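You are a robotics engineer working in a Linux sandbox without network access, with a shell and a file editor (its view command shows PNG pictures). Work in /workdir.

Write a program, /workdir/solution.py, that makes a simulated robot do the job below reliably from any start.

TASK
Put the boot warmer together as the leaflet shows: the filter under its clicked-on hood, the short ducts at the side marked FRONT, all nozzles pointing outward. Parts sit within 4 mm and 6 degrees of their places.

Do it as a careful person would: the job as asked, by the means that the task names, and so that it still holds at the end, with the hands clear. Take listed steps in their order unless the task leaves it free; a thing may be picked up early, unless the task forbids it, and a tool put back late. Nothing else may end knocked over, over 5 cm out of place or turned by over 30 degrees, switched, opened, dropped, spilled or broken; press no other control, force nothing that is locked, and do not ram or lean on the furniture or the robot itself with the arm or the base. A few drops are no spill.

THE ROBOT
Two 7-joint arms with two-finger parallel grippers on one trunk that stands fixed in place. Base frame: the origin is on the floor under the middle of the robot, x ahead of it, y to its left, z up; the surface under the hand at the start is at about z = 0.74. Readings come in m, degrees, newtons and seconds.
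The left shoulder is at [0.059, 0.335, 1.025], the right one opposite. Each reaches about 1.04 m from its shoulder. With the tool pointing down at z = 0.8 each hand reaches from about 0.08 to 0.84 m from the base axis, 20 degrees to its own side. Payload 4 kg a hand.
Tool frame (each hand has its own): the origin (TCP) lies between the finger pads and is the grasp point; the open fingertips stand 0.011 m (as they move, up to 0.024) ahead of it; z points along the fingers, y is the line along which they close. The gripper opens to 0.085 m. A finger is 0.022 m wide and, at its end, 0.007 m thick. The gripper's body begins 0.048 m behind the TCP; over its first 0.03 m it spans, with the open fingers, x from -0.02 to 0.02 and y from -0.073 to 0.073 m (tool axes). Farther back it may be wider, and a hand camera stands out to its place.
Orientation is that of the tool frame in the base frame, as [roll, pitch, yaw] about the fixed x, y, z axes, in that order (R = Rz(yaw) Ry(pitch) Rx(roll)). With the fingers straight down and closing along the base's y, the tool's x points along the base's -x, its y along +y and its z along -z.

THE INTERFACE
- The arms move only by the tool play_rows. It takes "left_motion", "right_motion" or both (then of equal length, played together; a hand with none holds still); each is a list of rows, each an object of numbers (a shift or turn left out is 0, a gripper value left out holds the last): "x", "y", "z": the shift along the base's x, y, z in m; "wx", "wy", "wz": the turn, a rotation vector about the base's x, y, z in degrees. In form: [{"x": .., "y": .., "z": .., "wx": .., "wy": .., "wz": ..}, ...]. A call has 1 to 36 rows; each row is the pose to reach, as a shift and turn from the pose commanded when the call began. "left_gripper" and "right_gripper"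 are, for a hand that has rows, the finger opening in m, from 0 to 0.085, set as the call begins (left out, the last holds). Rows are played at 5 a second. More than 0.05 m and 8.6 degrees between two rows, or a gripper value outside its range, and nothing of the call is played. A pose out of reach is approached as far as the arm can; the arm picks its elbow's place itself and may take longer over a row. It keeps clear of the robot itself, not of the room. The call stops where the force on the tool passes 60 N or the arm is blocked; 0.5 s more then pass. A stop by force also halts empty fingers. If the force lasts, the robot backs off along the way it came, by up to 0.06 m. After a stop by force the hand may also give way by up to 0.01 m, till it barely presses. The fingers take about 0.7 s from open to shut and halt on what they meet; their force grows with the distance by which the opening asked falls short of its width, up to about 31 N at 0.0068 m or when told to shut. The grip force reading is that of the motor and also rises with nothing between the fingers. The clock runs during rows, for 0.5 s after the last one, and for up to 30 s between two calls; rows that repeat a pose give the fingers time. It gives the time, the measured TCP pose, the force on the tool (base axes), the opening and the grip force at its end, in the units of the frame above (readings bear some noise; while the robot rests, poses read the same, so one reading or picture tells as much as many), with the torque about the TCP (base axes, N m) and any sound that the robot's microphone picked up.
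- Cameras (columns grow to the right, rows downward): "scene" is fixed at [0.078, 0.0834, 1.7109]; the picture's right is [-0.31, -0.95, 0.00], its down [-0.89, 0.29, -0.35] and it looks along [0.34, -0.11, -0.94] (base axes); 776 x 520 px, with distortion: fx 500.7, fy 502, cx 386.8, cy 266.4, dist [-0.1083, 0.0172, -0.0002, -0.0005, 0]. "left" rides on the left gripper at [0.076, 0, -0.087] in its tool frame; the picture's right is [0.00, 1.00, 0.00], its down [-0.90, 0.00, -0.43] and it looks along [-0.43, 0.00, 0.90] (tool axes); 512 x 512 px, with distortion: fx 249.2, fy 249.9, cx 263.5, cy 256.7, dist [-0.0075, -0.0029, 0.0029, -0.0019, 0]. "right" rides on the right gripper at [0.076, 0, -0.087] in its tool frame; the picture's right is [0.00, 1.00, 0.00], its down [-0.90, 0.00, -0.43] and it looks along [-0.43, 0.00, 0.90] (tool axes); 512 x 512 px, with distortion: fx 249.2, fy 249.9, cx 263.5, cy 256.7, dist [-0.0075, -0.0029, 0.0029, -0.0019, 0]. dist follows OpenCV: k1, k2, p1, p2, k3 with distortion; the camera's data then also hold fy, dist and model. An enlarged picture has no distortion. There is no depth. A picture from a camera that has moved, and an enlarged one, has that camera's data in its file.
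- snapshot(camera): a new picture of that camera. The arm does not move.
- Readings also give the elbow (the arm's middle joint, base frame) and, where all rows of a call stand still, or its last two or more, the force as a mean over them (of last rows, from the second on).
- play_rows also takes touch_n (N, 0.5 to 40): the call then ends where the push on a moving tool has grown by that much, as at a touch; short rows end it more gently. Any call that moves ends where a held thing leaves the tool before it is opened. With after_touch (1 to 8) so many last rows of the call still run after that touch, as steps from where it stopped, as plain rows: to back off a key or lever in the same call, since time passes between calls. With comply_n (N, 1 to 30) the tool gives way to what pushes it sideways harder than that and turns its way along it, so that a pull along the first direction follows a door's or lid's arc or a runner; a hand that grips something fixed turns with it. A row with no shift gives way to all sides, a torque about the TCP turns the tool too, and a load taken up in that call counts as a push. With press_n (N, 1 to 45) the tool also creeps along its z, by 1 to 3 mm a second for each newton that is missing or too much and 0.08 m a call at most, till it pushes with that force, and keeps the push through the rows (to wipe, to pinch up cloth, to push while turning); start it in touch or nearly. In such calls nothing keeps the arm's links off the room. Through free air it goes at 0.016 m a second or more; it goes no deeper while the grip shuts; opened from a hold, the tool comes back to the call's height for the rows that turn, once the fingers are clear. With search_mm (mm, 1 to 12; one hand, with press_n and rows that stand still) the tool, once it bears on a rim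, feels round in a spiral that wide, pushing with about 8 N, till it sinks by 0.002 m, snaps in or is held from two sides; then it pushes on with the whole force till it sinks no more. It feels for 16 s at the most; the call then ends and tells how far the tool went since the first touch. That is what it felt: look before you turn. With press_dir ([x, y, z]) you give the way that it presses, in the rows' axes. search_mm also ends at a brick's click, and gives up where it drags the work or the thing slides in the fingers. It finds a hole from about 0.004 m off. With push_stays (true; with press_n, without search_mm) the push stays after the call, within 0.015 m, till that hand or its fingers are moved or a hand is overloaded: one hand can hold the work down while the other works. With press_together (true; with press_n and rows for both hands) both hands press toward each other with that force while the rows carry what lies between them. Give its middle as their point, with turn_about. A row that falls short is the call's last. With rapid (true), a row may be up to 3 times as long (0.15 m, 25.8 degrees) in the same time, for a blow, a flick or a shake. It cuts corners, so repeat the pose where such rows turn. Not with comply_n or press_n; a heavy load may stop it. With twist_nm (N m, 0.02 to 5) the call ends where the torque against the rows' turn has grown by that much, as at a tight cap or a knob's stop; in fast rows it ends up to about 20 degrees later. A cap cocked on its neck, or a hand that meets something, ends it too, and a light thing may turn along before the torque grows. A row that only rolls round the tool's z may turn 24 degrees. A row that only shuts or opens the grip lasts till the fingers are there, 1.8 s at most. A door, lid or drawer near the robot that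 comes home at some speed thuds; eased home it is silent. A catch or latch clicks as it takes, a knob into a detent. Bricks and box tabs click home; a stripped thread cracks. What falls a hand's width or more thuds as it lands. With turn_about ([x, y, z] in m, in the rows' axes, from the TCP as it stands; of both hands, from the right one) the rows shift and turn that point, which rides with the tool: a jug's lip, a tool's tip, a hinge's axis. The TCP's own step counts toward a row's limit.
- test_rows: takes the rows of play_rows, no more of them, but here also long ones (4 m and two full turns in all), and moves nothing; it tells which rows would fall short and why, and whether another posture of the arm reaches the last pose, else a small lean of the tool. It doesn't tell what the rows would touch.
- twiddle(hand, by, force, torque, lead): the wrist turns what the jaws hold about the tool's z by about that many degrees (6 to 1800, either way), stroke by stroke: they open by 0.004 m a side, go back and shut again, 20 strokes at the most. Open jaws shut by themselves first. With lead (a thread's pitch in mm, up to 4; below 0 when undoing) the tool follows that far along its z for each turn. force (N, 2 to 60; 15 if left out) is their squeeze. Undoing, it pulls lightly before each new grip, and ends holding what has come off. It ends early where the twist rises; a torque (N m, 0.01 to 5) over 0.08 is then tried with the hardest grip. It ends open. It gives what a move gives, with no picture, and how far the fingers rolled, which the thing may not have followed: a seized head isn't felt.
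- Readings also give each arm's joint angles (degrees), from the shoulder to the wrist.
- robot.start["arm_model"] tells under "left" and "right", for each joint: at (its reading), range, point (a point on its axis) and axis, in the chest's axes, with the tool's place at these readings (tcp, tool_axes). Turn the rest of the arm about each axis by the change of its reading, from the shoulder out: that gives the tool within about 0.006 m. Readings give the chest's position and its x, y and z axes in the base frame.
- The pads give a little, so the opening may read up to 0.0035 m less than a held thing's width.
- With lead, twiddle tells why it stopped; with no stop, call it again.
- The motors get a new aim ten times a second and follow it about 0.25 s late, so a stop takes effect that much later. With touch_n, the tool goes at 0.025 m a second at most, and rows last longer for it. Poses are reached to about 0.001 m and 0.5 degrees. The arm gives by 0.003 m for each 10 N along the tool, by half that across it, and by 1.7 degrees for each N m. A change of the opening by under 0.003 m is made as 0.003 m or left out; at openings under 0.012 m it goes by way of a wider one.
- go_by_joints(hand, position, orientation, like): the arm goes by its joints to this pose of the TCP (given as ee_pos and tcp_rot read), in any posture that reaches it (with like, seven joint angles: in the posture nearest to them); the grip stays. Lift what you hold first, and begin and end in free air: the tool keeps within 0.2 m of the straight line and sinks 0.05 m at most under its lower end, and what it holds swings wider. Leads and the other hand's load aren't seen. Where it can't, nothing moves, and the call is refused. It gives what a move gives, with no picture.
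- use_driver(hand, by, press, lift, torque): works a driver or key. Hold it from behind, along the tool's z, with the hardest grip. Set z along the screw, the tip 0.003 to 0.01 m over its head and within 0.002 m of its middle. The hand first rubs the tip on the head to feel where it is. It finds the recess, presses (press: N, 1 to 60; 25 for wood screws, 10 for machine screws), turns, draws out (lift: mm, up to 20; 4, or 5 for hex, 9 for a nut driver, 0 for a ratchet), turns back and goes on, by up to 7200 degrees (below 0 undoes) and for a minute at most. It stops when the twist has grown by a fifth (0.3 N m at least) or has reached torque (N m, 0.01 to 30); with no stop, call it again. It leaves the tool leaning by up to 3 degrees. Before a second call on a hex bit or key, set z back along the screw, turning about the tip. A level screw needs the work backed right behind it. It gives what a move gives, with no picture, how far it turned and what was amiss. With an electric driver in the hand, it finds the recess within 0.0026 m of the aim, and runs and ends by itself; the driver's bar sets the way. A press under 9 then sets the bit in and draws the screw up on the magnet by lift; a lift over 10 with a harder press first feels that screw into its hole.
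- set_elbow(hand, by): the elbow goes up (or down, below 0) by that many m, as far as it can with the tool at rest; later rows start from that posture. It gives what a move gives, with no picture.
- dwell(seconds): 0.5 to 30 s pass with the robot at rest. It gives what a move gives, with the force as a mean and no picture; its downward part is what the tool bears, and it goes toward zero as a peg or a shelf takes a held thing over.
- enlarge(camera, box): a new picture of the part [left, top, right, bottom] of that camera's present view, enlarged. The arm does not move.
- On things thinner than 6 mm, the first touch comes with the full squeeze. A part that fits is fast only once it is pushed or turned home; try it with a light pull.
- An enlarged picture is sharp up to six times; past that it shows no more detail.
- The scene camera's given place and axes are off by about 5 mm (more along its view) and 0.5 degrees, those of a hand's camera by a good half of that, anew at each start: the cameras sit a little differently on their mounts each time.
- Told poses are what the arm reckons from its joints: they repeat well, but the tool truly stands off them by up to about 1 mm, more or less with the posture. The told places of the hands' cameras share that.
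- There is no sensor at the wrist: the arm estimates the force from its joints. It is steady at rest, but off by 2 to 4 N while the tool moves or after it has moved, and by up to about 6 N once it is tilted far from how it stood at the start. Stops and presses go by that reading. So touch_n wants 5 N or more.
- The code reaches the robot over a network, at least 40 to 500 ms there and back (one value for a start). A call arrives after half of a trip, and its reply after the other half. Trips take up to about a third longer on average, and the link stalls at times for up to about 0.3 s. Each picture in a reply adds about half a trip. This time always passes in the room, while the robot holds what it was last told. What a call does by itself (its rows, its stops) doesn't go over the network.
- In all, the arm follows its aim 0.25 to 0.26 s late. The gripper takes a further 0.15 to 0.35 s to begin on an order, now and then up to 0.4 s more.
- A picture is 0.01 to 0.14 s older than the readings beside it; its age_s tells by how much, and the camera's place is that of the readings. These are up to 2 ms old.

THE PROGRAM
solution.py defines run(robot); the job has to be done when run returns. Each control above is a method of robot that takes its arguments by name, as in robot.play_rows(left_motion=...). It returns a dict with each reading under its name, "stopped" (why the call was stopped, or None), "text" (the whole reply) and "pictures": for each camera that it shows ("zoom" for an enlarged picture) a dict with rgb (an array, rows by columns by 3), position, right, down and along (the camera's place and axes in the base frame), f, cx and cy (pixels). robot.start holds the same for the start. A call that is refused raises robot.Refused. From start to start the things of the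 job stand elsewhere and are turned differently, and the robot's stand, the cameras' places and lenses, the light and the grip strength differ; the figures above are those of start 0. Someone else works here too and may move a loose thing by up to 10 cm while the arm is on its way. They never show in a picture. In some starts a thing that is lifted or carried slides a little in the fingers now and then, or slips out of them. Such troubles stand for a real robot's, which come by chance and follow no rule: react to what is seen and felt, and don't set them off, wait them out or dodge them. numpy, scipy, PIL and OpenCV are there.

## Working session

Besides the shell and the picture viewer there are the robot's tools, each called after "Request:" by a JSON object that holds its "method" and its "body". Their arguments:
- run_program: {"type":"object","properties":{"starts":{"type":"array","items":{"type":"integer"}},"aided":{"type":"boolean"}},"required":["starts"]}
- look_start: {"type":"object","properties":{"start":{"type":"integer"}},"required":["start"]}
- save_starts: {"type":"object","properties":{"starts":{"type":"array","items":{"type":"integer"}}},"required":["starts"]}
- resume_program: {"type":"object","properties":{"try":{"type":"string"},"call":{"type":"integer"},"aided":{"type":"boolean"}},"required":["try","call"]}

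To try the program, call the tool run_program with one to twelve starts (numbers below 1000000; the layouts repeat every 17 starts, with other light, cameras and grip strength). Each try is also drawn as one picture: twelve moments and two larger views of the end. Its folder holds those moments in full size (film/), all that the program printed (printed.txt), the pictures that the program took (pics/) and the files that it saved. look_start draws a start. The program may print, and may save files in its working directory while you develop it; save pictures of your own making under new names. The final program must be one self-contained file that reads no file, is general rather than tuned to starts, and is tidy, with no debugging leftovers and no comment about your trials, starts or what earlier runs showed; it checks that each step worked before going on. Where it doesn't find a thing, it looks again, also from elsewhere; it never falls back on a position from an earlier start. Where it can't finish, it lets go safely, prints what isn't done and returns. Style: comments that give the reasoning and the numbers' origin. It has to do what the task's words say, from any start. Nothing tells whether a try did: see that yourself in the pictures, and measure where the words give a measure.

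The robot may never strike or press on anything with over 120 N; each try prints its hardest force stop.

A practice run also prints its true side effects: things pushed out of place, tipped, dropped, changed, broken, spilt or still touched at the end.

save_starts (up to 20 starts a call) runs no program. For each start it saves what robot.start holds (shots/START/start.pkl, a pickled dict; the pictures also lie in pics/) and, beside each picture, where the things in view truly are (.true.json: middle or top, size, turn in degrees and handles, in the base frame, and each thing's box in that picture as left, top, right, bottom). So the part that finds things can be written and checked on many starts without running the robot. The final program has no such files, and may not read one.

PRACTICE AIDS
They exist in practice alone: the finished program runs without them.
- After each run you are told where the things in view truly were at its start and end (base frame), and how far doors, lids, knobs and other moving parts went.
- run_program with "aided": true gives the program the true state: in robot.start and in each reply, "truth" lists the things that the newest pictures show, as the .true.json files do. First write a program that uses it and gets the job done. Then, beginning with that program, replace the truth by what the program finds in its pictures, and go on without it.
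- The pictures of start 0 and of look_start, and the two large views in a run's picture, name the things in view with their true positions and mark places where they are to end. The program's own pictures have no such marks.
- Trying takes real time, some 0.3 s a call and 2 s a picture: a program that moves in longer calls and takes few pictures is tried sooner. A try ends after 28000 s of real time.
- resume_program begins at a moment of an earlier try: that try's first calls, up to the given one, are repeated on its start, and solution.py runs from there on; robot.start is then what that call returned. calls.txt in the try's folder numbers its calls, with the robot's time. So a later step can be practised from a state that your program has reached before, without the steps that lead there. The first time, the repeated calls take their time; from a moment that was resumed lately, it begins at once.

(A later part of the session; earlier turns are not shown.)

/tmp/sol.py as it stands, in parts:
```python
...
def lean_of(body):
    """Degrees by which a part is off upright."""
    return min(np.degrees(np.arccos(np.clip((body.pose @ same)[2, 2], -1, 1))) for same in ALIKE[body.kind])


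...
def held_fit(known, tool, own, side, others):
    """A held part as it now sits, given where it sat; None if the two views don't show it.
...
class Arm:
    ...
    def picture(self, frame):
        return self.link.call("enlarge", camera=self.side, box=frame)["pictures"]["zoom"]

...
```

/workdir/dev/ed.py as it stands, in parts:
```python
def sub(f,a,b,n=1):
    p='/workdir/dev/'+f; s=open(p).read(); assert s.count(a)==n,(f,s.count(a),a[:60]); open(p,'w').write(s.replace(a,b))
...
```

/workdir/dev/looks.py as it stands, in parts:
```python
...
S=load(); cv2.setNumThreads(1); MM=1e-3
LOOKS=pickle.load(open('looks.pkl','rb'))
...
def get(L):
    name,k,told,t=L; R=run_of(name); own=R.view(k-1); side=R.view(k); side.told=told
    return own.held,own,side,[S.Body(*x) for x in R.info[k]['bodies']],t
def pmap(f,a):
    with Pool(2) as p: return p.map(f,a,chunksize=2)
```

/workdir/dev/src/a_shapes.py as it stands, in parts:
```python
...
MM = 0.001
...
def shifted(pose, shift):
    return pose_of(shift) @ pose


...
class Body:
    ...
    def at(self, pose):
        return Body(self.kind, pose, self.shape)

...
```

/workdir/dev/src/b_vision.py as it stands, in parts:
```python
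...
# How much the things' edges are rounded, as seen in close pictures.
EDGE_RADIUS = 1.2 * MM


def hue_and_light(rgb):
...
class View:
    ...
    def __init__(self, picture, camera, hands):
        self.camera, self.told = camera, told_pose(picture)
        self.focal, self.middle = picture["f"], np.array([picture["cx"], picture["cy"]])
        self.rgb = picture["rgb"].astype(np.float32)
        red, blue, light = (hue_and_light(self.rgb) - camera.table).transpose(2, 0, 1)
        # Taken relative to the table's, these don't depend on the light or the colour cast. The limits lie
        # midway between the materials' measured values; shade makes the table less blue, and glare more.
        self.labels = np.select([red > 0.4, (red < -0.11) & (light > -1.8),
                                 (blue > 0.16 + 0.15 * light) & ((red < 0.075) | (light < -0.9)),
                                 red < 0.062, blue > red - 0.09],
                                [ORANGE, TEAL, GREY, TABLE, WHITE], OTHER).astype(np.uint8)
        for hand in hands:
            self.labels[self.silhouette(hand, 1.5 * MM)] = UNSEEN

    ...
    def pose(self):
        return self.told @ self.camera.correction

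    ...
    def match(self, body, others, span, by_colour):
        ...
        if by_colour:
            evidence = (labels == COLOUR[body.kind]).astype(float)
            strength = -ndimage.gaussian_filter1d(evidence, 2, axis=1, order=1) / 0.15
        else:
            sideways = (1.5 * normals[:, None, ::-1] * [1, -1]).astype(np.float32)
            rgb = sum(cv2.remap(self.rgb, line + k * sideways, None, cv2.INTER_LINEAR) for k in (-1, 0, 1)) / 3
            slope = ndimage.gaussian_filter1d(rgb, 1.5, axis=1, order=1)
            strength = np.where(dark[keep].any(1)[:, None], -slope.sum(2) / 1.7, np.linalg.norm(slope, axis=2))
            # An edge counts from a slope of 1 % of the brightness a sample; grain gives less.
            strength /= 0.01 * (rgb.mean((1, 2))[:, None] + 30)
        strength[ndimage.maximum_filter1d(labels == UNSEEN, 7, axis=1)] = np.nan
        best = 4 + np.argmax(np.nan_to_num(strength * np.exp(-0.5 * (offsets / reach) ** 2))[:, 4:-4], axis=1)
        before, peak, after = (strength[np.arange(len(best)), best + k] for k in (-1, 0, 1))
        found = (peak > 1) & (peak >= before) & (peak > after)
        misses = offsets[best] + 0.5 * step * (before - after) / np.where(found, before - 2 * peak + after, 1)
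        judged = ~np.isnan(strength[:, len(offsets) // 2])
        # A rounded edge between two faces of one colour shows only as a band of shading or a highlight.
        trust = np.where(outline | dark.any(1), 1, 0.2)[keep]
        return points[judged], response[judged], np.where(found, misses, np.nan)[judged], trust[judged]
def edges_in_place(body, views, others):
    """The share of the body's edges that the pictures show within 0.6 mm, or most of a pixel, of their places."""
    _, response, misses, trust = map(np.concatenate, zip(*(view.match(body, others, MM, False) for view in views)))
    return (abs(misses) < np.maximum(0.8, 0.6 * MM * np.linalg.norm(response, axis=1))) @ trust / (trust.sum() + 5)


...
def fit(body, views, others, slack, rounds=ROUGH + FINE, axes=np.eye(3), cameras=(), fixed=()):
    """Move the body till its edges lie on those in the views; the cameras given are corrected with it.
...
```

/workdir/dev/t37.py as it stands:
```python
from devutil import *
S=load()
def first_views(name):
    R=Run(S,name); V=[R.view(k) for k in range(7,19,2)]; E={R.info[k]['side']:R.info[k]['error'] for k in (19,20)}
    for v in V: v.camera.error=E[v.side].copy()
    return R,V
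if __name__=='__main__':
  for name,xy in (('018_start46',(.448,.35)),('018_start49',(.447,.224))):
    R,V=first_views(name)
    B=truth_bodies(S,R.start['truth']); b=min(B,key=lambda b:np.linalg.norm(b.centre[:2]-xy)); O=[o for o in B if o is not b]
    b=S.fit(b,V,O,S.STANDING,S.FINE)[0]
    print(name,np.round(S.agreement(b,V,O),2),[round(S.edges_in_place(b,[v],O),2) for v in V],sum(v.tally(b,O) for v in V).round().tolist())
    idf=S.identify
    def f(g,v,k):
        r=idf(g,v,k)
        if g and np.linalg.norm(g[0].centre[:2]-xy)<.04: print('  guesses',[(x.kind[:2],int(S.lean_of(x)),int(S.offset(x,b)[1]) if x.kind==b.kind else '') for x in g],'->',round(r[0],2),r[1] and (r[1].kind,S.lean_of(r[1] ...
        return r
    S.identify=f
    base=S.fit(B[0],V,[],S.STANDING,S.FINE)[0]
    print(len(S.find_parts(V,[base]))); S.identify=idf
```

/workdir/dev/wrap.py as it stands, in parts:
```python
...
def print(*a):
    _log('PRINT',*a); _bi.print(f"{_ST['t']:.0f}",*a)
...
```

```bash
cd /workdir/dev && cat src/d_arm.py; cat looks.py; cat t39.py; cat t34.py
```

```text
# ---------------------------------------------------------------- the arms

# From the arm model: shoulder to elbow, elbow to wrist, and wrist to TCP.
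UPPER_ARM, FOREARM, HAND_LENGTH = 0.4208, 0.3143, 0.3095
# Shoulder-to-wrist distances that the arm follows; stretched straight it would be 0.735.
NEAREST, FARTHEST = 0.28, 0.722
# The wrist's bend stops at 117 degrees, and posture() can be a few under the truth.
MOST_BEND = 113
# With the elbow right over the shoulder the first joint has no defined angle and wanders off to its stop.
ELBOW_OUT = 15
# A move by the joints may sink 50 mm; from this height the fingertips then still clear the leaflet (1.005).
HIGH = 1.11
# The hand comes to a part and leaves it along its fingers, over this distance.
STAND_OFF = 70 * MM
# Room under a travelling hand and its load: half for cut corners, half for a load that slides down.
LEEWAY = 26 * MM


def shoulder(side):
    return np.array([0.059, 0.335 * SIDE[side], 1.025])


def hand_down(position, heading, tilt=0):
    """Fingers down, with the camera on the heading's side and the hand leaning that way by tilt."""
    return pose_of(position, turn(Z, heading) @ turn(Y, tilt) @ turn(X, 180))


def upright(tool):
    return hand_down(tool[:3, 3], bearing(tool[:3, 1]) + 90)


def at_height(tool, height):
    return shifted(tool, (height - tool[2, 3]) * Z)


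def drawn_back(tool, distance):
    return tool @ pose_of(-distance * Z)


def posture(side, tools):
    """With the elbow up and a little out: the wrists, their distances from the shoulder, and the joint angles."""
    wrists = tools[..., :3, 3] - HAND_LENGTH * tools[..., :3, 2]
    length = np.linalg.norm(wrists - shoulder(side), axis=-1, keepdims=True)
    outward = unit(wrists - shoulder(side))
    along = (UPPER_ARM ** 2 - FOREARM ** 2 + length ** 2) / (2 * length)
    up = unit(Z - outward * outward[..., 2:])
    up = unit(up + np.tan(np.radians(ELBOW_OUT)) * SIDE[side] * np.cross(up, outward))
    elbow = outward * along + up * np.sqrt(np.maximum(UPPER_ARM ** 2 - along ** 2, MM ** 2))
    links = [Z, unit(elbow), unit(outward * length - elbow), tools[..., :3, 2]]
    hinges = [Y, *(unit(np.cross(a, b)) for a, b in itertools.pairwise(links)), -tools[..., :3, 1]]
    # The chain rolls about each link and bends about each hinge; the right arm's readings are mirrored.
    chain = [vector for pair in zip(hinges, links) for vector in pair] + hinges[-1:]
    joints = np.stack([np.arctan2((np.cross(a, b) * axis).sum(-1), (a * b).sum(-1))
                       for a, axis, b in zip(chain, chain[1:], chain[2:])], -1)
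    return wrists, length[..., 0], np.degrees(joints) * [-SIDE[side], 1, SIDE[side], 1, SIDE[side], 1, SIDE[side]]


def within_reach(side, tool):
    """The pose, if the arm can follow it; else shifted level to or from the shoulder, its fingers turned outward."""
    for _ in range(20):
        line = tool[:3, 3] - HAND_LENGTH * tool[:3, 2] - shoulder(side)
        least, most = np.sqrt(np.maximum(np.square([NEAREST, FARTHEST]) - line[2] ** 2, 0.01))
        radius = np.linalg.norm(line[:2])
        tool = shifted(tool, [*(line[:2] * (np.clip(radius, least, most) / radius - 1)), 0])
        if posture(side, tool)[2][5] < MOST_BEND:
            break
        tool = pose_of(tool[:3, 3], turn(unit(np.cross(line, Z)), 3) @ tool[:3, :3])
    return tool


def line_between(start, goal, swing=0.0, step=35 * MM):
    """Poses from start to goal, no more than a row apart, that swing by so many degrees about the vertical."""
    rest = turn_between(start, pose_of(rotation=turn(Z, -swing)) @ goal)
    shift = goal[:3, 3] - start[:3, 3]
    count = int(np.ceil(max(np.linalg.norm(shift) / step, np.hypot(swing, np.linalg.norm(rest)) / 7.5, 1) - 1e-6))
    return [pose_of(start[:3, 3] + shift * s, turn(Z, swing * s) @ turn(rest, s) @ start[:3, :3])
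            for s in np.arange(1, count + 1) / count]


class Link:
    """Passes calls on to the robot, and keeps the latest readings and whether a click has been heard."""

    def __init__(self, robot):
        self.robot, self.readings, self.clicked = robot, dict(robot.start), False

    def call(self, control, **arguments):
        try:
            reply = getattr(self.robot, control)(**arguments)
        except self.robot.Refused as refusal:
            raise Trouble(f"a call was refused ({refusal})") from refusal
        self.readings.update(reply)
        self.clicked |= any(sound in str(reply.get("heard")) for sound in ("snap", "click"))
        return reply


class Arm:
    """One arm with its gripper and camera."""

    def __init__(self, link, side):
        self.link, self.side = link, side
        self.held = None  # the part in the fingers, posed in the tool frame
        picture = self.picture([0, 0, 512, 512])
        self.camera = Camera(picture)
        self.mount = inverse(self.tool) @ told_pose(picture)
        self.focal, self.middle = picture["f"], np.array([picture["cx"], picture["cy"]])

    def reading(self, name):
        return self.link.readings[f"{self.side}_{name}"]

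    @property
    def tool(self):
        axes = Rotation.from_euler("xyz", self.reading("tcp_rot"), degrees=True)
        return pose_of(self.reading("ee_pos"), axes.as_matrix())

    @property
    def gap(self):
        return self.reading("finger_gap")

    def load(self, tool=None):
        """The held part, if any, in a list, as it stands with the tool at that pose."""
        return [self.held.at((self.tool if tool is None else tool) @ self.held.pose)] if self.held else []

    def moving(self, tool):
        return [hand_body(tool, self.gap)] + self.load(tool)

    def picture(self, frame):
        return self.link.call("enlarge", camera=self.side, box=frame)["pictures"]["zoom"]

    def picture_of(self, *bodies):
        """A picture of these bodies, enlarged up to five times; without any, the whole picture."""
        if not bodies:
            return self.picture([0, 0, 512, 512])
        local = carry(inverse(self.tool @ self.mount), np.vstack([body.corners for body in bodies]))
        pixels = np.clip(self.middle + self.focal * local[:, :2] / np.maximum(local[:, 2:], MM), 0, 512)
        size = int(np.clip(1.15 * np.ptp(pixels, axis=0).max() + 24, 104, 512))
        corner = np.clip((pixels.min(0) + pixels.max(0) - size) / 2, 0, 512 - size).astype(int)
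        return self.picture([*corner.tolist(), *(corner + size).tolist()])

    def play(self, poses, gap=None, **options):
        """Run through the poses; returns why the arm stopped early, or None."""
        if gap is not None:
            options[self.side + "_gripper"] = float(gap)
        # 20 rows turn by 150 degrees at most, so their rotation vectors are unambiguous.
        for first in range(0, len(poses), 20):
            now = self.tool
            if first and apart(now, poses[first - 1])[0] > 20 * MM:
                return "out of reach"
            batch = line_between(now, poses[first]) + poses[first + 1:first + 20]
            rows = [dict(zip(("x", "y", "z", "wx", "wy", "wz"),
                             map(float, [*(pose[:3, 3] - now[:3, 3]), *turn_between(now, pose)]))) for pose in batch]
            stop = self.link.call("play_rows", **{self.side + "_motion": rows}, **options)["stopped"]
            # The thinnest part is 14 mm thick.
            if self.held and (self.gap < 6 * MM or "left the tool" in str(stop)):
                kind, self.held = self.held.kind, None
                raise Trouble(f"the {kind} slipped out of the fingers")
            if stop:
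                return stop
        return None

    def follow(self, poses, gap=None, **options):
        """Move through free air; any stop or falling short is trouble."""
        poses = [self.tool] + [within_reach(self.side, pose) for pose in poses]
        poses = [pose for pair in itertools.pairwise(poses) for pose in line_between(*pair, step=45 * MM)]
        stop = self.play(poses, gap, **options)
        distance, angle = apart(self.tool, poses[-1])
        if stop or distance > 20 * MM or angle > 6:
            raise Trouble(f"the {self.side} hand did not get through: {stop or 'out of reach'}")

    def move(self, goal, gap=None, step=35 * MM):
        """Go straight to a pose and come to rest; the two extra rows let the arm's lag run out."""
        self.follow(line_between(self.tool, goal, step=step) + [goal] * 2, gap)

    def settle(self, goal):
        """Go to a pose as exactly as the arm can, correcting by the pose that it reports."""
        for _ in range(3):
            distance, angle = apart(self.tool, goal)
            if distance < 0.4 * MM and angle < 0.3:
                return
            self.move(goal)
        distance, angle = apart(self.tool, goal)
        if distance > 2 * MM or angle > 1.5:
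            raise Trouble(f"the {self.side} hand cannot take up its pose")

    def feel_to(self, goal):
        """Go slowly to a pose until something is touched; returns how much of the way is then left."""
        way = unit(goal[:3, 3] - self.tool[:3, 3])
        # 8 N is well over the force reading's error, and in rows of 3 mm the arm's lag adds little to it.
        self.play(line_between(self.tool, goal, step=3 * MM), touch_n=8)
        return (goal[:3, 3] - self.tool[:3, 3]) @ way

    def press(self, force, **options):
        self.play([self.tool] * 4, press_n=force, press_dir=[0, 0, -1], **options)

    def press_till_click(self, forces):
        for force in forces:
            self.press(force)
            if self.link.clicked:
                break
        # A push leaves the arm's aim well under its pose; this takes most of that back.
        self.press(6)

    def set_gap(self, gap):
        self.play([self.tool], gap)

    def way_across(self, start, goal):
        """The shortest way between two poses that keeps the wrist's joints off their stops (117 and 175 degrees)."""
        swing = wrap(bearing(goal[:3, 1]) - bearing(start[:3, 1]))
        a, b, ways = upright(start), upright(goal), []
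        for turned in swing + np.array([0, -360, 360]):
            ways += [line_between(start, goal, turned),
                     line_between(start, a) + line_between(a, b, turned) + line_between(b, goal)]

        def excess(way):
            joints = posture(self.side, np.array(way))[2]
            rolls = np.unwrap([self.reading("joint angles")[6], *joints[:, 6]], period=360)[1:]
            bends = joints[:, 5]
            return max(abs(rolls).max() - 168, bends.max() - MOST_BEND, 15 - bends.min(), 0) + len(way) / 20

        return min(ways, key=excess)

    def travel(self, goal, skyline):
        """Go to the lowest clear pose over goal, keeping low, so that a load that slips has not far to fall."""
        way = [self.tool] + self.way_across(self.tool, goal)
        heights = np.array([self.tool[2, 3]] + [0] * (len(way) - 2) + [goal[2, 3]])
        # Where the arm can follow a pose depends on its height, and the height needed on where it is.
        for _ in range(3):
            poses = [within_reach(self.side, at_height(pose, max(height, min(heights[[0, -1]]))))
                     for pose, height in zip(way, heights)]
            needed = [pose[2, 3] + LEEWAY - GRID.headroom(self.moving(pose), skyline) for pose in poses]
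            heights = np.maximum(heights, needed)
            # One rise and one descent are enough.
            heights = np.minimum(np.maximum.accumulate(heights), np.maximum.accumulate(heights[::-1])[::-1])
        # Each step is made at the greater height of its two ends.
        across = [at_height(pose, height) for pose, height in zip(way, ndimage.maximum_filter1d(heights, 3))]
        end = at_height(goal, heights[-1])
        self.follow(line_between(way[0], across[0]) + across + line_between(across[-1], end) + [end] * 2)

    def rise(self):
        """Go straight up from among the things, and stand the hand upright."""
        # A wrist at its stop may end the first stage early; the second frees it.
        with contextlib.suppress(Trouble):
            self.follow(line_between(self.tool, at_height(self.tool, max(self.tool[2, 3], 1.02))))
        self.follow(line_between(self.tool, at_height(upright(self.tool), HIGH)))

    def swing_over(self, goal):
        """Take the empty hand high over a pose by its joints, which also sets the elbow where posture() has it."""
        if self.tool[2, 3] < HIGH - 30 * MM:
            self.rise()
        goal = within_reach(self.side, goal if goal[2, 3] > HIGH - 30 * MM else at_height(upright(goal), HIGH))
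        joints = posture(self.side, goal)[2]
        if abs(joints[0]) + abs(joints[2]) > 180:
            # An elbow behind the shoulder is reached by leaning back, not by winding the shoulder up to its stops.
            joints[:3] = wrap(joints[0] + 180), -joints[1], wrap(joints[2] + 180)
        try:
            self.link.call("go_by_joints", hand=self.side, position=goal[:3, 3].tolist(), like=joints.tolist(),
                           orientation=Rotation.from_matrix(goal[:3, :3]).as_euler("xyz", degrees=True).tolist())
        except Trouble:
            self.follow(self.way_across(self.tool, goal))
        self.move(goal)
from devutil import *
import functools
from multiprocessing import Pool
S=load(); cv2.setNumThreads(1); MM=1e-3
LOOKS=pickle.load(open('looks.pkl','rb'))
@functools.cache
def run_of(name): return Run(S,name)
def get(L):
    name,k,told,t=L; R=run_of(name); own=R.view(k-1); side=R.view(k); side.told=told
    return own.held,own,side,[S.Body(*x) for x in R.info[k]['bodies']],t
def pmap(f,a):
    with Pool(2) as p: return p.map(f,a,chunksize=2)
from looks import *
import collections
def one(L):
    b,own,side,O,t=get(L)
    if np.linalg.norm(b.centre-t['centre'])>.0025: return None
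    rng=np.random.default_rng(0); out=[]
    for v in (own,side):
        f=S.fit(b,[v],O,(1.5,1.5,.05 if v is own else 3,.5,.5,.5),[(2.5,False)]+S.FINE)[0]
        W=[f.at(S.shifted(f.pose,v.pose[:3,:2]@(rng.choice([-1,1],2)*rng.uniform(.005,.009,2)))) for _ in range(4)]
        g=v.rgb.mean(2); gr=np.median(abs(g-cv2.GaussianBlur(g,(0,0),1.5)))
        out.append(((L[0][4:],v.side[0]),[gr,S.edges_in_place(f,[v],O),np.mean([S.edges_in_place(w,[v],O) for w in W])],v is own))
    return out
D=collections.defaultdict(list)
for o in pmap(one,LOOKS):
    for key,x,own in o or []: D[key+(own,)].append(x)
print('  '.join(f"{k[0][5:]}{k[1]} {np.mean(v,0).round(2).tolist()}" for k,v in sorted(D.items(),key=lambda kv:np.mean(kv[1],0)[0]) if k[2]))
print('  '.join(f"{k[0][5:]}{k[1]} {np.mean(v,0).round(2).tolist()}" for k,v in sorted(D.items(),key=lambda kv:np.mean(kv[1],0)[0]) if not k[2]))
from devutil import *
S=load(); MM=1e-3
name,k=sys.argv[1].split(':'); k=int(k); R=Run(S,name); own=R.view(k-1); side=R.view(k); known=own.held; tool=own.tool
side=S.aligned(side,own.bodies[0],own.bodies[1:]+[known]); O=own.bodies; axes=S.upright(tool)[:3,:3]; ims=[]
for tip in eval(sys.argv[2]):
  for slide in (0,6,12,18,24,30,-6):
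    way=-S.Z
    tipped = known.at(tool @ S.pose_of(rotation=S.turn(S.Y, tip)) @ S.inverse(tool) @ known.pose)
    seen = S.fit(known.at(S.shifted(tipped.pose, slide * MM * way)), [side], O,(1.5, 1.5, 3, 1, 1 + abs(tip) / 4, 1), [(3, False)] + S.FINE, axes)[0]
    rise = (seen.centre - tipped.centre)[2]
    guess, slack = known.at(S.shifted(tipped.pose, way * rise / way[2])), (2.5, 1.5, 0.5, 0.7, 4, 0.7)
    body = S.fit(guess, [own], O, slack, [(2.5, False)] + S.FINE, axes)[0]
    print(tip,slide,round(rise*1e3,1),'own',round(S.edges_in_place(body,[own],O),2),'side',round(S.agreement(seen,[side],O)[0],2),round(S.edges_in_place(seen,[side],O),2))
    if slide==30: ims=[cv2.resize(overlay(S,v,[x],O),(600,600)) for v,x in ((own,body),(side,seen))]
save(tile(ims,2))
```

```bash
cd /workdir/dev && cp -r src src_v6 && cat devutil.py | head -80; cat t28.py; cat mklooks.py; cat t38.py
```

```text
import pickle,glob,numpy as np,cv2,sys,importlib,types,os
from scipy.spatial.transform import Rotation
def source():
    return '\n\n'.join(open(f).read().rstrip('\n')+'\n' for f in sorted(glob.glob('/workdir/dev/src/*.py')))
def load():
    open('/tmp/sol.py','w').write(source()); sys.path.insert(0,'/tmp')
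    import sol; return sol
KIND={'boot warmer base':'base','long air duct':'long duct','short air duct':'short duct','orange nozzle':'nozzle','charcoal filter':'filter','filter hood':'hood'}
def truth_bodies(S,truth):
    out=[]
    for t in truth:
        if t['name'] in KIND:
            k=KIND[t['name']]; R=S.turn(S.Z,t['yaw']); c=np.array(t['centre'])
            b=S.Body(k,S.pose_of(c-R@(S.SHAPES[k].centre if k!='base' else [0,0,.028]),R)); b.tilt=t['tilt']; b.true_centre=c; out.append(b)
    return out
def survey_data(n):
    d=pickle.load(open(glob.glob(f'/workdir/runs/00[89]_start{n}/survey.pkl')[0],'rb'))
    T={}
    for e in d:
        for t in e['truth'] or []: T[(t['name'],tuple(t['centre']))]=t
    return d,list(T.values())
STARTS=[102,103,105,106,107,108,109,110,111,113,116,117]
def save(im,f='/tmp/m.png'): cv2.imwrite(f,np.ascontiguousarray(im[...,::-1]))
def bright(im,g=1.5): return (255*(im/255.)**(1/g)).astype(np.uint8)
def tile(ims,cols):
    ims=list(ims)
    while len(ims)%cols: ims.append(np.zeros_like(ims[0]))
    return np.vstack([np.hstack(ims[i:i+cols]) for i in range(0,len(ims),cols)])
def tool_of(S,r,h): return S.pose_of(r[h+'_ee_pos'],Rotation.from_euler('xyz',r[h+'_tcp_rot'],degrees=True).as_matrix())
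def views_of(S,n):
    d,T=survey_data(n); cams={}
    for h in('left','right'):
        cams[h]=S.Camera(pickle.load(open(f'/workdir/shots/{n%17}/start.pkl','rb'))['pictures'][h] if 0 else [e for e in d if e['cam']==h][0]['pic'])
    V={'survey':[],'cal':[]}
    for e in d:
        if e['cam']!='scene':
            h=e['cam']; v=S.View(e['pic'],cams[h],[S.hand_body(tool_of(S,e['r'],h),e['r'][h+'_finger_gap'])]); v.hand=h; V[e['tag']].append(v)
    return V['survey'],V['cal'],cams,truth_bodies(S,T)
PAL=np.array([(120,100,60),(0,110,0),(255,255,255),(90,90,255),(0,255,255),(255,128,0),(0,0,0)],np.uint8)
def overlay(S,v,bodies,others=(),span=1.5,by_colour=False,g=1.5,k=1):
    im=bright(v.rgb,g)
    if k>1: im=cv2.resize(im,None,fx=k,fy=k,interpolation=cv2.INTER_CUBIC)
    for b in bodies:
        p,r,m,_=v.match(b,[o for o in list(bodies)+list(others) if o is not b],span*1e-3,by_colour)
        if not len(p): continue
        uv,_=v.project(p); n=S.unit(r@v.pose[:3,:2])
        for a,c in zip(uv,uv+n*m[:,None]):
            a=(a+.5)*k-.5; c=(c+.5)*k-.5
            ok=np.isfinite(c).all()
            if ok: cv2.line(im,tuple((a*16).astype(int).tolist()),tuple((c*16).astype(int).tolist()),(255,255,0),1,cv2.LINE_AA,4)
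            cv2.circle(im,tuple((a*16).astype(int).tolist()),14,(0,255,0) if ok else (255,0,255),-1,cv2.LINE_AA,4)
    return im
class Run:
    """A recorded try: view(k) rebuilds the k-th enlarged picture."""
    def __init__(s,S,name):
        s.S=S; s.dir=f'/workdir/runs/{name}'; d=pickle.load(open(s.dir+'/rec.pkl','rb')); s.rec=d['rec']; s.info=d['views']; s.start=d['start']
        s.files=sorted(glob.glob(s.dir+'/pics/*_zoom.png'),key=lambda f:int(os.path.basename(f).split('_')[0])); s.pics=[r for r in s.rec if r[0]=='enlarge' and r[2]]
    def view(s,k):
        S=s.S; i=s.info[k]; p=dict(s.pics[k-1][2]['pictures']['zoom']); p['rgb']=cv2.imread(s.files[k-1])[...,::-1].copy()
        c=S.Camera.__new__(S.Camera); c.table=i['table']; c.error=i['error'].copy()
        v=S.View(p,c,[S.hand_body(*h) for h in i.get('hands',[(i['tool'],i['gap'])])]); v.tool=i['tool']; v.side=i['side']; v.gap=i['gap']
        v.truth=s.pics[k-1][2].get('truth') or []; v.bodies=[S.Body(*b) for b in i['bodies'] or []]
        v.held=i['held'] and S.Body(i['held'][0],i['tool']@i['held'][1])
        return v
# re-run held_fit on all recorded held looks
from devutil import *
from multiprocessing import Pool
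S=load(); cv2.setNumThreads(1)
def one(name):
    R=Run(S,name); out=[]
    for k in sorted(R.info):
        i=R.info[k]; j=R.info.get(k-1)
        if j and j['held'] and not i['held'] and i['loads'] and R.pics[k-2][1]['box']!=[0,0,512,512]:
            own=R.view(k-1); side=R.view(k); b=own.held; O=[S.Body(*x) for x in i['bodies']]
            side=S.aligned(side,O[0],O[1:]+[b]); f=S.held_fit(b,own.tool,own,side,O)
            T=[t for t in own.truth+side.truth if KIND.get(t['name'])==b.kind]
            if not T: continue
            t=min(T,key=lambda t:np.linalg.norm(b.centre-t['centre']))
            e0=(b.centre-t['centre'])*1e3; e=None if f is None else (f.centre-t['centre'])*1e3
            out.append((name,k,b.kind,e0.round(1),None if e is None else e.round(1),None if f is None else round(S.lean_of(f)-t['tilt'],1)))
    return out
names=[os.path.basename(d) for g in sys.argv[1:] for d in sorted(glob.glob('/workdir/runs/'+g))]
with Pool(2) as p: out=sum(p.map(one,names),[])
print(len(out),'looks')
for o in out:
    if o[4] is None or np.linalg.norm(o[4])>3 or np.linalg.norm(o[3])>4: print(*o)
# cache the held looks of runs, with the side view aligned
from devutil import *
from multiprocessing import Pool
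S=load(); cv2.setNumThreads(1)
def one(name):
    R=Run(S,name); out=[]
    for k in sorted(R.info):
        i=R.info[k]; j=R.info.get(k-1)
        if j and j['held'] and not i['held'] and i['loads'] and R.pics[k-2][1]['box']!=[0,0,512,512]:
            own=R.view(k-1); side=R.view(k); b=own.held; O=[S.Body(*x) for x in i['bodies']]
            side=S.aligned(side,O[0],O[1:]+[b])
            T=[t for t in own.truth+side.truth if KIND.get(t['name'])==b.kind]
            if not T: continue
            t=min(T,key=lambda t:np.linalg.norm(b.centre-t['centre']))
            out.append((name,k,side.told,t))
    return out
names=[os.path.basename(d) for g in sys.argv[1:] for d in sorted(glob.glob('/workdir/runs/'+g))]
with Pool(2) as p: out=sum(p.map(one,names),[])
pickle.dump(out,open('looks.pkl','wb')); print(len(out))
# survey scores of true parts and of chance likenesses (forced by wanting extra parts)
from t37 import *
from multiprocessing import Pool
cv2.setNumThreads(1)
idf=S.identify
def one(a):
    name,blur=a; S.BLUR=blur
    R,V=first_views(name); B=truth_bodies(S,R.start['truth']); res=[]
    def f(g,v,k):
        r=idf(g,v,k)
        if r[1]:
            t=[b for b in B if b.kind==r[1].kind and S.offset(b,r[1])[0]<.015]
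            res.append((bool(t),round(float(r[0]),2),t and round(S.offset(t[0],r[1])[1])))
        return r
    S.identify=f; P=S.PLACES; S.PLACES=P+[P[1],P[4]]
    base=S.fit(B[0],V,[],S.STANDING,S.FINE)[0]
    n=len(S.find_parts(V,[base])); S.PLACES=P
    return f"{name[4:]} {blur} n {n} true {sorted(r[1] for r in res if r[0])[:4]} maxangle {max(r[2] for r in res if r[0])} false {sorted({r[1] for r in res if not r[0]})[::-1][:3]}"
with Pool(2) as p:
    for o in p.imap(one,[(os.path.basename(d),b) for d in sorted(glob.glob('/workdir/runs/'+sys.argv[1])) for b in eval(sys.argv[2])]): print(o,flush=True)
```

```bash
cd /workdir/dev && cat src/e_plan.py
```

```text
# ---------------------------------------------------------------- choosing a grip

# Where the pads may go: (closing axis, width across it, spots (y, z) midway between the pads), in mm.
# The filter's and the hood's first spots keep the fingertips 3 mm and more off the base.
GRIP_SPOTS = {"filter": [(X, 14, [(0, 47), (0, 25), (0, 3)]), (Y, 60, [(0, 40), (0, 25), (0, 10)])],
              "hood": [(X, 25, [(0, 15), (0, 6)]), (Y, 71, [(0, 15), (0, 10), (0, 6)])],
              "long duct": [(X, 32.6, [(0, 107), (0, 68), (0, 30)]), (Y, 44.6, [(0, 107), (0, 68), (0, 30)])],
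              "short duct": [(X, 32.6, [(0, 52), (0, 41), (0, 30)]), (Y, 44.6, [(0, 52), (0, 41), (0, 30)])],
              "nozzle": [(X, 32.6, [(0, 58), (0, 40)]), (Y, 45, [(0, 24), (0, 19), (0, 14)])]}
# Poorer holds, for parts that have fallen over. The nozzle's last is across the two slopes of its neck.
MAKESHIFT_SPOTS = {"filter": [(Z, 50, [(-15, 25), (15, 25)]), (Y, 60, [(0, 35), (0, 15)])],
                   "hood": [(Z, 21, [(-22, 10.5), (22, 10.5)]), (X, 25, [(-22, 10.5), (22, 10.5)]),
                            (Y, 71, [(0, 10.5)])],
                   "long duct": [],
                   "short duct": [(Z, 66, [(0, 33)])],
                   "nozzle": [(X, 32.6, [(-15, 62), (-28, 73), (0, 25)]),
                              (unit(np.array([0, 33, 20.8])), 45, [(-4, 50), (-6.5, 54)])]}
# What the open fingers leave to spare in all, going onto a part and coming off it.
SPARE_ON, SPARE_OFF = 18 * MM, 12 * MM
# The hand leans by 57 degrees at most, which lets one move turn a part onto its next side. Seating a part
# it leans by 42 at most; beyond that the camera sees too little of the base.
MOST_LEAN, SEATING_LEAN = 57, 42
Grip = collections.namedtuple("Grip", "pose width cost")
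Plan = collections.namedtuple("Plan", "side grip part goal")


def opened(grip, spare):
    return min(grip.width + spare, 0.085)


@functools.cache
def grips_on(kind):
    """Tool poses in the part's frame, from all round each closing axis, that give the pads a fair hold."""
    shape, grips = SHAPES[kind], []
    for makeshift, table in enumerate((GRIP_SPOTS, MAKESHIFT_SPOTS)):
        for axis, width, spots in table[kind]:
            tip, edge = finger_reach(width * MM), Y if axis[0] else X
            pads = np.array(box(np.linspace(-10, 10, 6), (1 - width / 2, width / 2 - 1), np.linspace(-36, -1, 12)))
            depths = range(-8, 15, 2) if makeshift else range(0, 21, 5)
            for spot, angle, depth, flip in itertools.product(spots, range(0, 360, 10), depths, (0, 180)):
                axes = turn(axis, angle) @ np.column_stack([edge, axis, np.cross(edge, axis)]) @ turn(Z, flip)
                pose = pose_of(np.array([0, *spot]) * MM + axes[:, 2] * (depth * MM - tip), axes)
                touching = (shape.distance(carry(pose, pads * MM + tip * Z)) < 0).reshape(6, 2, 12).mean((0, 2)).min()
                if touching > (0.11 if makeshift else 0.16):
                    # A nozzle's head hides its spigot from a camera on the mouth's side.
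                    blind = kind == "nozzle" and axes[1, 0] < 0
                    grips.append(Grip(pose, width * MM, 1.5 * (1 - touching) + width / 50 + blind + 1.5 * makeshift))
    return grips


def strain(side, tools, most_lean):
    """Cost of holding the tool at these poses, and 50 mm above and behind them; inf where the arm can't."""
    lean = np.degrees(np.arccos(np.clip(-tools[..., 2, 2], -1, 1)))
    cost = np.where(lean < most_lean, lean / 20, np.inf)
    for poses in (tools, shifted(tools, 50 * MM * Z), drawn_back(tools, 50 * MM)):
        wrists, length, joints = posture(side, poses)
        bend, roll, crossing = joints[..., 5], joints[..., 6], -SIDE[side] * wrists[..., 1]
        # Each starts to cost at its first limit and is ruled out at the second, just short of the arm's own.
        for value, easy, limit in ((length, 0.66, FARTHEST - 0.006), (-length, -0.34, -NEAREST - 0.01),
                                   (bend, 100, MOST_BEND - 2), (-bend, -35, -20), (abs(roll), 120, 160),
                                   (crossing, 0, 0.22)):
            cost = cost + np.where(value < limit, np.maximum(value - easy, 0) / (limit - easy) / 3, np.inf)
    return cost


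def crowding(scene, part, grip, spare, others):
    """Cost of how near the hand comes to things on its way to the part; inf if it would touch."""
    tool = part.pose @ grip.pose
    # A hold that came to nothing is tried once more, and only if there is no fair other one.
    repeats = sum(distance < 25 * MM and angle < 25 for distance, angle in (apart(tool, pose) for pose in scene.tried))
    shut = hand_body(tool, grip.width + 2 * MM)
    if repeats > 1 or shut.corners[:, 2].min() < TABLE_Z + 1.5 * MM:
        return np.inf
    way = [drawn_back(tool, back) for back in (0, 20 * MM, 40 * MM, STAND_OFF)]
    hands = [hand_body(pose, opened(grip, spare)) for pose in way + [shifted(way[-1], 50 * MM * Z)]]
    if GRID.headroom(hands, scene.foreign) < 0 or shut.clearance(others) < 2.5 * MM or shut.clearance([part]) < 0:
        return np.inf
    least = 20 * MM
    for hand in hands:
        # The base's top is level and exactly known, so the fingers may come nearer to it.
        least = min(least, hand.clearance(others[1:]), hand.clearance(others[:1]) + 2 * MM)
        if least < 4 * MM or hand.clearance([part]) < 2 * MM:
            return np.inf
    # With a load, the hand comes and goes vertically.
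    if any(shut.at(shifted(tool, rise * MM * Z)).clearance(others) < 4 * MM for rise in (30, 70)):
        return np.inf
    return 2 * max(1 - least / (14 * MM), 0) + 3 * repeats


def efforts(side, poses, grips, most_lean):
    """The strain of each grip (columns) on a part at each pose (rows); inf also where a fingertip is in the table."""
    tools = np.array(poses)[:, None] @ np.array([grip.pose for grip in grips])
    widths, up = np.array([grip.width for grip in grips]), tools[..., 2, :]
    lowest = up[..., 3] + finger_reach(widths) * up[..., 2] - 11 * MM * abs(up[..., 0]) - widths / 2 * abs(up[..., 1])
    possible = (lowest > TABLE_Z) & (-up[..., 2] > np.cos(np.radians(most_lean)))
    costs = np.full(possible.shape, np.inf)
    costs[possible] = strain(side, tools[possible], most_lean)
    return costs


def plans(scene, parts, goals, moving, most_lean=MOST_LEAN, held=None):
    """Yield the ways to carry one of the parts to one of the goals with one grip, easiest first.

    moving is the scene's entry for the part, if the parts given are only imagined.
    held is the plan by which the part has been taken, if it is already in the hand.
    """
    goals = [goal.at(goal.pose @ same) for goal in goals for same in ALIKE[goal.kind]]
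    grips = [held.grip] if held else grips_on(parts[0].kind)
    options = []
    for (number, part), side in itertools.product(enumerate(parts), [held.side] if held else SIDE):
        taking = np.array([grip.cost for grip in grips])
        if not held:
            taking += efforts(side, [part.pose], grips, MOST_LEAN)[0]
        usable = np.flatnonzero(np.isfinite(taking))
        if len(goals) and len(usable):
            poses = np.array([goal.pose for goal in goals])
            # Leaning away from the camera puts it right over the part, where it can't see the underside.
            away = np.maximum(poses[:, 2] @ np.array([grips[u].pose[:, 0] for u in usable]).T, 0)
            costs = taking[usable] + efforts(side, poses, [grips[u] for u in usable], most_lean) + 3 * away
            options += [(costs[g, u], number, usable[u], g, side) for g, u in np.argwhere(np.isfinite(costs))]

    @functools.cache
    def others(number):
        """The things round a part, or None if it lies under one of them and can't be lifted."""
        part = parts[number]
        bodies = scene.bodies(but=moving or part)
        lifted = (part.at(shifted(part.pose, rise * MM * Z)) for rise in (20, 40, 70))
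        return bodies if held or all(body.clearance(bodies) > -MM for body in lifted) else None

    @functools.cache
    def crowd(number, choice):
        if others(number) is None:
            return np.inf
        return 0 if held else crowding(scene, parts[number], grips[choice], SPARE_ON, others(number))

    # The collision tests are slow and only add to a cost, so they are made in the order of the costs so far.
    tested = []
    for cost, number, choice, goal, side in sorted(options) + [(np.inf,) * 5]:
        while tested and tested[0][0] <= cost:
            yield heapq.heappop(tested)[-1]
        if np.isfinite(cost) and np.isfinite(crowd(number, choice)):
            cost += crowd(number, choice) + crowding(scene, goals[goal], grips[choice], SPARE_OFF, others(number))
            if np.isfinite(cost):
                heapq.heappush(tested, (cost, number, choice, goal, side,
                                        Plan(side, grips[choice], parts[number], goals[goal])))


def table_goals(scene, part, downs):
    """Poses on bare table, resting with one of these directions down."""
    goals = [resting(part.kind, down, yaw, spot, TABLE_Z)
             for spot in scene.free_spots() for down in downs for yaw in range(0, 360, 30)]
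    return [goal for goal in goals if goal.clearance(scene.bodies(but=part)) > 15 * MM
            and (scene.table & (scene.foreign == 0))[GRID.cell(goal.corners)].all()]


def detour(scene, part, goal):
    """A plan that sets a part down on the table, a move nearer to its goal (or just aside); None if there is none.

    A fallen part may need several: from its head onto a side and from there upright, each turned to suit the next.
    """
    onward, most_lean = [goal], SEATING_LEAN
    for least, most in ((0, 5), (5, 100), (100, 181)):
        if lean_of(part) < least:
            break
        downs = [down for down in RESTS[part.kind] if least <= lean_of(resting(part.kind, down, 0, 0, 0)) < most]
        goals = untried = table_goals(scene, part, downs)
        while plan := next(plans(scene, [part], untried, None), None):
            if goal is None or any(plans(scene, [plan.goal], onward, part, most_lean)):
                return plan
            untried = [body for body in untried if offset(body, plan.goal)[1] > 5]
        onward, most_lean = goals, MOST_LEAN
    return None


def watching_pose(arm, scene, plan):
    """Where the idle hand's camera best sees the plan's part come down, well away from the working hand."""
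    part = plan.goal.at(shifted(plan.goal.pose, 40 * MM * Z))
    tools = np.array([plan.part.pose, part.pose]) @ plan.grip.pose
    busy = np.vstack([tools[:, :2, 3], posture(plan.side, tools)[0][:, :2]])
    in_the_way = scene.bodies(but=plan.part) + [hand_body(tools[1], plan.grip.width)]
    points = carry(part.pose, part.shape.points[::3])
    own_sight = unit((tools[1] @ arm.mount)[:3, 3] - part.centre)

    def cost(tool):
        eye = (tool @ arm.mount)[:3, 3]
        hidden = np.any([body.entry(eye, points) < 1 for body in in_the_way], axis=0).mean()
        nearness = max(0.3 - np.linalg.norm(busy - tool[:2, 3], axis=1).min(), 0)
        # Two lines of sight fix a depth best where they cross squarely.
        return strain(arm.side, tool, 60) + 6 * hidden + 30 * nearness + 3 * (unit(eye - part.centre) @ own_sight) ** 2

    # The hand points at the part, with its camera under or over it; the part is in view either way.
    choices = itertools.product(SIDE[arm.side] * np.arange(60, 136, 15), (0.36, 0.44, 0.52), ((0, 55), (180, -50)))
    return min((hand_down([*(part.centre + radius * turn(Z, around) @ X)[:2], HIGH - 20 * MM], around + flip, tilt)
                for around, radius, (flip, tilt) in choices), key=cost)
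```

```bash
cd /workdir/dev && python3 - <<'E'
from ed import *
sub('src/b_vision.py','''        self.rgb = picture["rgb"].astype(np.float32)
''','''        self.rgb = picture["rgb"].astype(np.float32)
        self.grain = np.median(abs(self.rgb - cv2.GaussianBlur(self.rgb, (0, 0), 1.5)))
''')
sub('src/b_vision.py','''            strength /= 0.01 * (rgb.mean((1, 2))[:, None] + 30)
''','''            strength /= np.maximum(0.01 * (rgb.mean((1, 2))[:, None] + 30), GR * self.grain)
''')
sub('src/b_vision.py','''EDGE_RADIUS = 1.2 * MM
''','''EDGE_RADIUS = 1.2 * MM
GR = 0
''')
E
cat > t40.py <<'E'
from looks import *
import collections
GRS=[0,0.6,0.8,1.0,1.2,1.5]
def one(L):
    b,own,side,O,t=get(L)
    if np.linalg.norm(b.centre-t['centre'])>.0025: return None
    out=[]
    for v in (own,side):
        S.GR=0
        f=S.fit(b,[v],O,(1.5,1.5,.05 if v is own else 3,.5,.5,.5),[(2.5,False)]+S.FINE)[0]
        rng=np.random.default_rng(0)
        W=[f.at(S.shifted(f.pose,v.pose[:3,:2]@(rng.choice([-1,1],2)*rng.uniform(.005,.009,2)))) for _ in range(4)]
        r=[]
        for S.GR in GRS: r.append([S.edges_in_place(f,[v],O),np.mean([S.edges_in_place(w,[v],O) for w in W])])
        out.append((v is own,v.grain,r))
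    return out
A=[x for o in pmap(one,LOOKS) for x in o or []]
for own in (True,False):
    B=sorted([a for a in A if a[0]==own],key=lambda a:a[1]); n=len(B)//5
    for i in range(5):
        C=B[i*n:(i+1)*n]; r=np.mean([c[2] for c in C],0); lo=np.min([c[2] for c in C],0)
        print(own,round(np.mean([c[1] for c in C]),2),'true',r[:,0].round(2),'min',lo[:,0].round(2),'false',r[:,1].round(2))
E
OMP_NUM_THREADS=1 python3 t40.py
```

```text
True 0.58 true [0.86 0.86 0.86 0.86 0.86 0.86] min [0.61 0.61 0.61 0.61 0.61 0.61] false [0.15 0.14 0.12 0.1  0.09 0.08]
True 0.66 true [0.84 0.84 0.84 0.84 0.84 0.84] min [0.68 0.68 0.68 0.68 0.68 0.68] false [0.13 0.12 0.1  0.08 0.07 0.06]
True 0.81 true [0.82 0.82 0.82 0.82 0.81 0.81] min [0.73 0.73 0.73 0.68 0.64 0.64] false [0.21 0.19 0.16 0.12 0.1  0.07]
True 1.04 true [0.83 0.83 0.83 0.83 0.83 0.83] min [0.66 0.66 0.66 0.66 0.66 0.66] false [0.3  0.26 0.18 0.11 0.08 0.06]
True 1.51 true [0.84 0.84 0.84 0.83 0.83 0.83] min [0.53 0.53 0.53 0.53 0.53 0.53] false [0.43 0.36 0.23 0.13 0.09 0.06]
False 0.72 true [0.76 0.76 0.76 0.76 0.76 0.76] min [0.62 0.62 0.62 0.62 0.62 0.62] false [0.09 0.09 0.09 0.08 0.08 0.07]
False 0.85 true [0.76 0.76 0.76 0.75 0.75 0.75] min [0.61 0.61 0.61 0.6  0.6  0.57] false [0.09 0.09 0.08 0.07 0.07 0.06]
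False 1.02 true [0.75 0.75 0.75 0.75 0.75 0.74] min [0.61 0.61 0.61 0.61 0.61 0.61] false [0.12 0.12 0.11 0.09 0.08 0.07]
False 1.14 true [0.72 0.72 0.72 0.72 0.72 0.72] min [0.6  0.6  0.6  0.6  0.6  0.58] false [0.15 0.14 0.12 0.1  0.09 0.08]
False 1.41 true [0.76 0.76 0.76 0.76 0.75 0.75] min [0.63 0.63 0.63 0.63 0.62 0.6 ] false [0.15 0.13 0.1  0.08 0.07 0.06]
```

```bash
cd /workdir/dev && sed -i 's/S.BLUR=blur/S.GR=blur/' t38.py && time OMP_NUM_THREADS=1 python3 t38.py '018_*' '[0,1.3]'
```

```text
start43 0 n 10 true [0.79, 0.82, 0.85, 0.85] maxangle 1 false [0.53, 0.46, 0.44]
start43 1.3 n 10 true [0.79, 0.81, 0.85, 0.85] maxangle 1 false [0.48, 0.4, 0.39]
start44 0 n 10 true [0.73, 0.73, 0.79, 0.81] maxangle 1 false [0.52, 0.5, 0.49]
start44 1.3 n 10 true [0.73, 0.73, 0.79, 0.81] maxangle 1 false [0.48, 0.46, 0.44]
start45 0 n 10 true [0.73, 0.75, 0.77, 0.79] maxangle 5 false [0.51, 0.48, 0.47]
start45 1.3 n 10 true [0.73, 0.75, 0.76, 0.79] maxangle 5 false [0.49, 0.47, 0.43]
start46 0 n 10 true [0.67, 0.67, 0.74, 0.75] maxangle 3 false [0.48, 0.46, 0.41]
start46 1.3 n 10 true [0.67, 0.67, 0.73, 0.75] maxangle 3 false [0.46, 0.45, 0.4]
start47 0 n 10 true [0.66, 0.78, 0.78, 0.83] maxangle 1 false [0.54, 0.51, 0.5]
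start47 1.3 n 10 true [0.66, 0.77, 0.78, 0.82] maxangle 1 false [0.58, 0.57, 0.55]
start48 0 n 10 true [0.8, 0.81, 0.81, 0.83] maxangle 4 false [0.55, 0.49, 0.46]
start48 1.3 n 10 true [0.81, 0.81, 0.82, 0.83] maxangle 3 false [0.51, 0.42, 0.41]
start49 0 n 10 true [0.71, 0.81, 0.81, 0.82] maxangle 3 false [0.46, 0.43, 0.42]
start49 1.3 n 10 true [0.71, 0.81, 0.81, 0.82] maxangle 2 false [0.52, 0.5, 0.44]
start51 0 n 10 true [0.73, 0.75, 0.76, 0.76] maxangle 1 false [0.44, 0.43, 0.41]
start51 1.3 n 10 true [0.71, 0.74, 0.75, 0.75] maxangle 1 false [0.43, 0.36, 0.33]
start55 0 n 10 true [0.72, 0.74, 0.83, 0.85] maxangle 1 false [0.51, 0.5, 0.49]
start55 1.3 n 10 true [0.72, 0.74, 0.82, 0.83] maxangle 1 false [0.47, 0.44, 0.43]
start57 0 n 11 true [0.73, 0.77, 0.83, 0.85] maxangle 1 false [0.6, 0.53, 0.5]
start57 1.3 n 10 true [0.73, 0.77, 0.83, 0.85] maxangle 1 false [0.59, 0.56, 0.55]
real	8m13.390s
user	16m15.103s
sys	0m1.506s
```

```bash
cd /workdir/dev && python3 - <<'E'
from ed import *
sub('src/b_vision.py','''GR = 0
''','')
sub('src/b_vision.py','''            # An edge counts from a slope of 1 % of the brightness a sample; grain gives less.
            strength /= np.maximum(0.01 * (rgb.mean((1, 2))[:, None] + 30), GR * self.grain)
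''','''            # An edge counts from a slope of 1 % of the brightness a sample, if that is more than the grain gives.
            strength /= np.maximum(0.01 * (rgb.mean((1, 2))[:, None] + 30), 1.3 * self.grain)
''')
E
cat > t41.py <<'E'
# real looks: error of held_fit against truth
from looks import *
import time
def one(L):
    b,own,side,O,t=get(L); t0=time.process_time()
    f=S.held_fit(b,own.tool,own,side,O); dt=time.process_time()-t0
    e0=(b.centre-t['centre'])*1e3; e=None if f is None else (f.centre-t['centre'])*1e3
    return (L[0][4:],L[1],b.kind,e0.round(1),None if e is None else e.round(1),None if f is None else round(S.lean_of(f),1),t['tilt'],round(dt,1))
out=pmap(one,LOOKS)
print(len(out),'looks; mean time',np.mean([o[-1] for o in out]).round(2))
for o in out:
    if o[4] is None or np.linalg.norm(o[4])>2.5 or np.linalg.norm(o[3])>2.5: print(*o)
E
OMP_NUM_THREADS=1 python3 t41.py
```

```text
115 looks; mean time 0.29
start43 60 short duct [ 0.6 -0.4  5.7] [0.8 0.5 1.4] 4.1 4 0.4
start43 83 nozzle [-1.2 -0.6  3.7] [-0.1 -0.3  0.1] 2.2 2 0.2
start43 97 nozzle [-1.3 -0.3 28.6] [-0.5  0.4 -1.6] 1.2 1 0.4
start46 48 hood [ 0.3 -0.   2.9] [0.4 2.2 2.8] 1.9 0 0.2
start46 93 long duct [ 1.4  7.6 19.6] None None 4 1.6
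start46 96 long duct [ 3.   6.5 -9.8] [ 1.5  2.2 -4.7] 1.1 4 1.5
start46 148 nozzle [0.3 0.4 8.7] [-0.   0.2  1.4] 4.9 4 0.2
start46 158 nozzle [-0.2 -0.2  4.1] [-0.4 -0.1 -0.4] 3.1 3 0.2
start48 97 nozzle [-1.2 -1.3  0.8] [-2.1 -1.7  0.8] 0.7 1 0.4
start51 39 long duct [ -3.5 -13.5  28. ] None None 17 1.5
start51 53 long duct [-1.2 -0.2 27.1] [-0.3 -1.4 -1.4] 0.5 1 1.5
start51 74 long duct [-0.   0.4  2.9] [ 0.4 -0.8  2.9] 0.5 0 0.2
start51 95 nozzle [-0.4  1.2  4.8] [-0.5  0.2  0.2] 3.4 2 0.2
start51 98 nozzle [-0.6 -0.6  4.3] [-0.8 -0.6 -0.5] 2.6 2 0.2
start55 32 hood [ 0.2 -0.2  2.8] [0.9 0.2 2.7] 1.5 0 0.2
```

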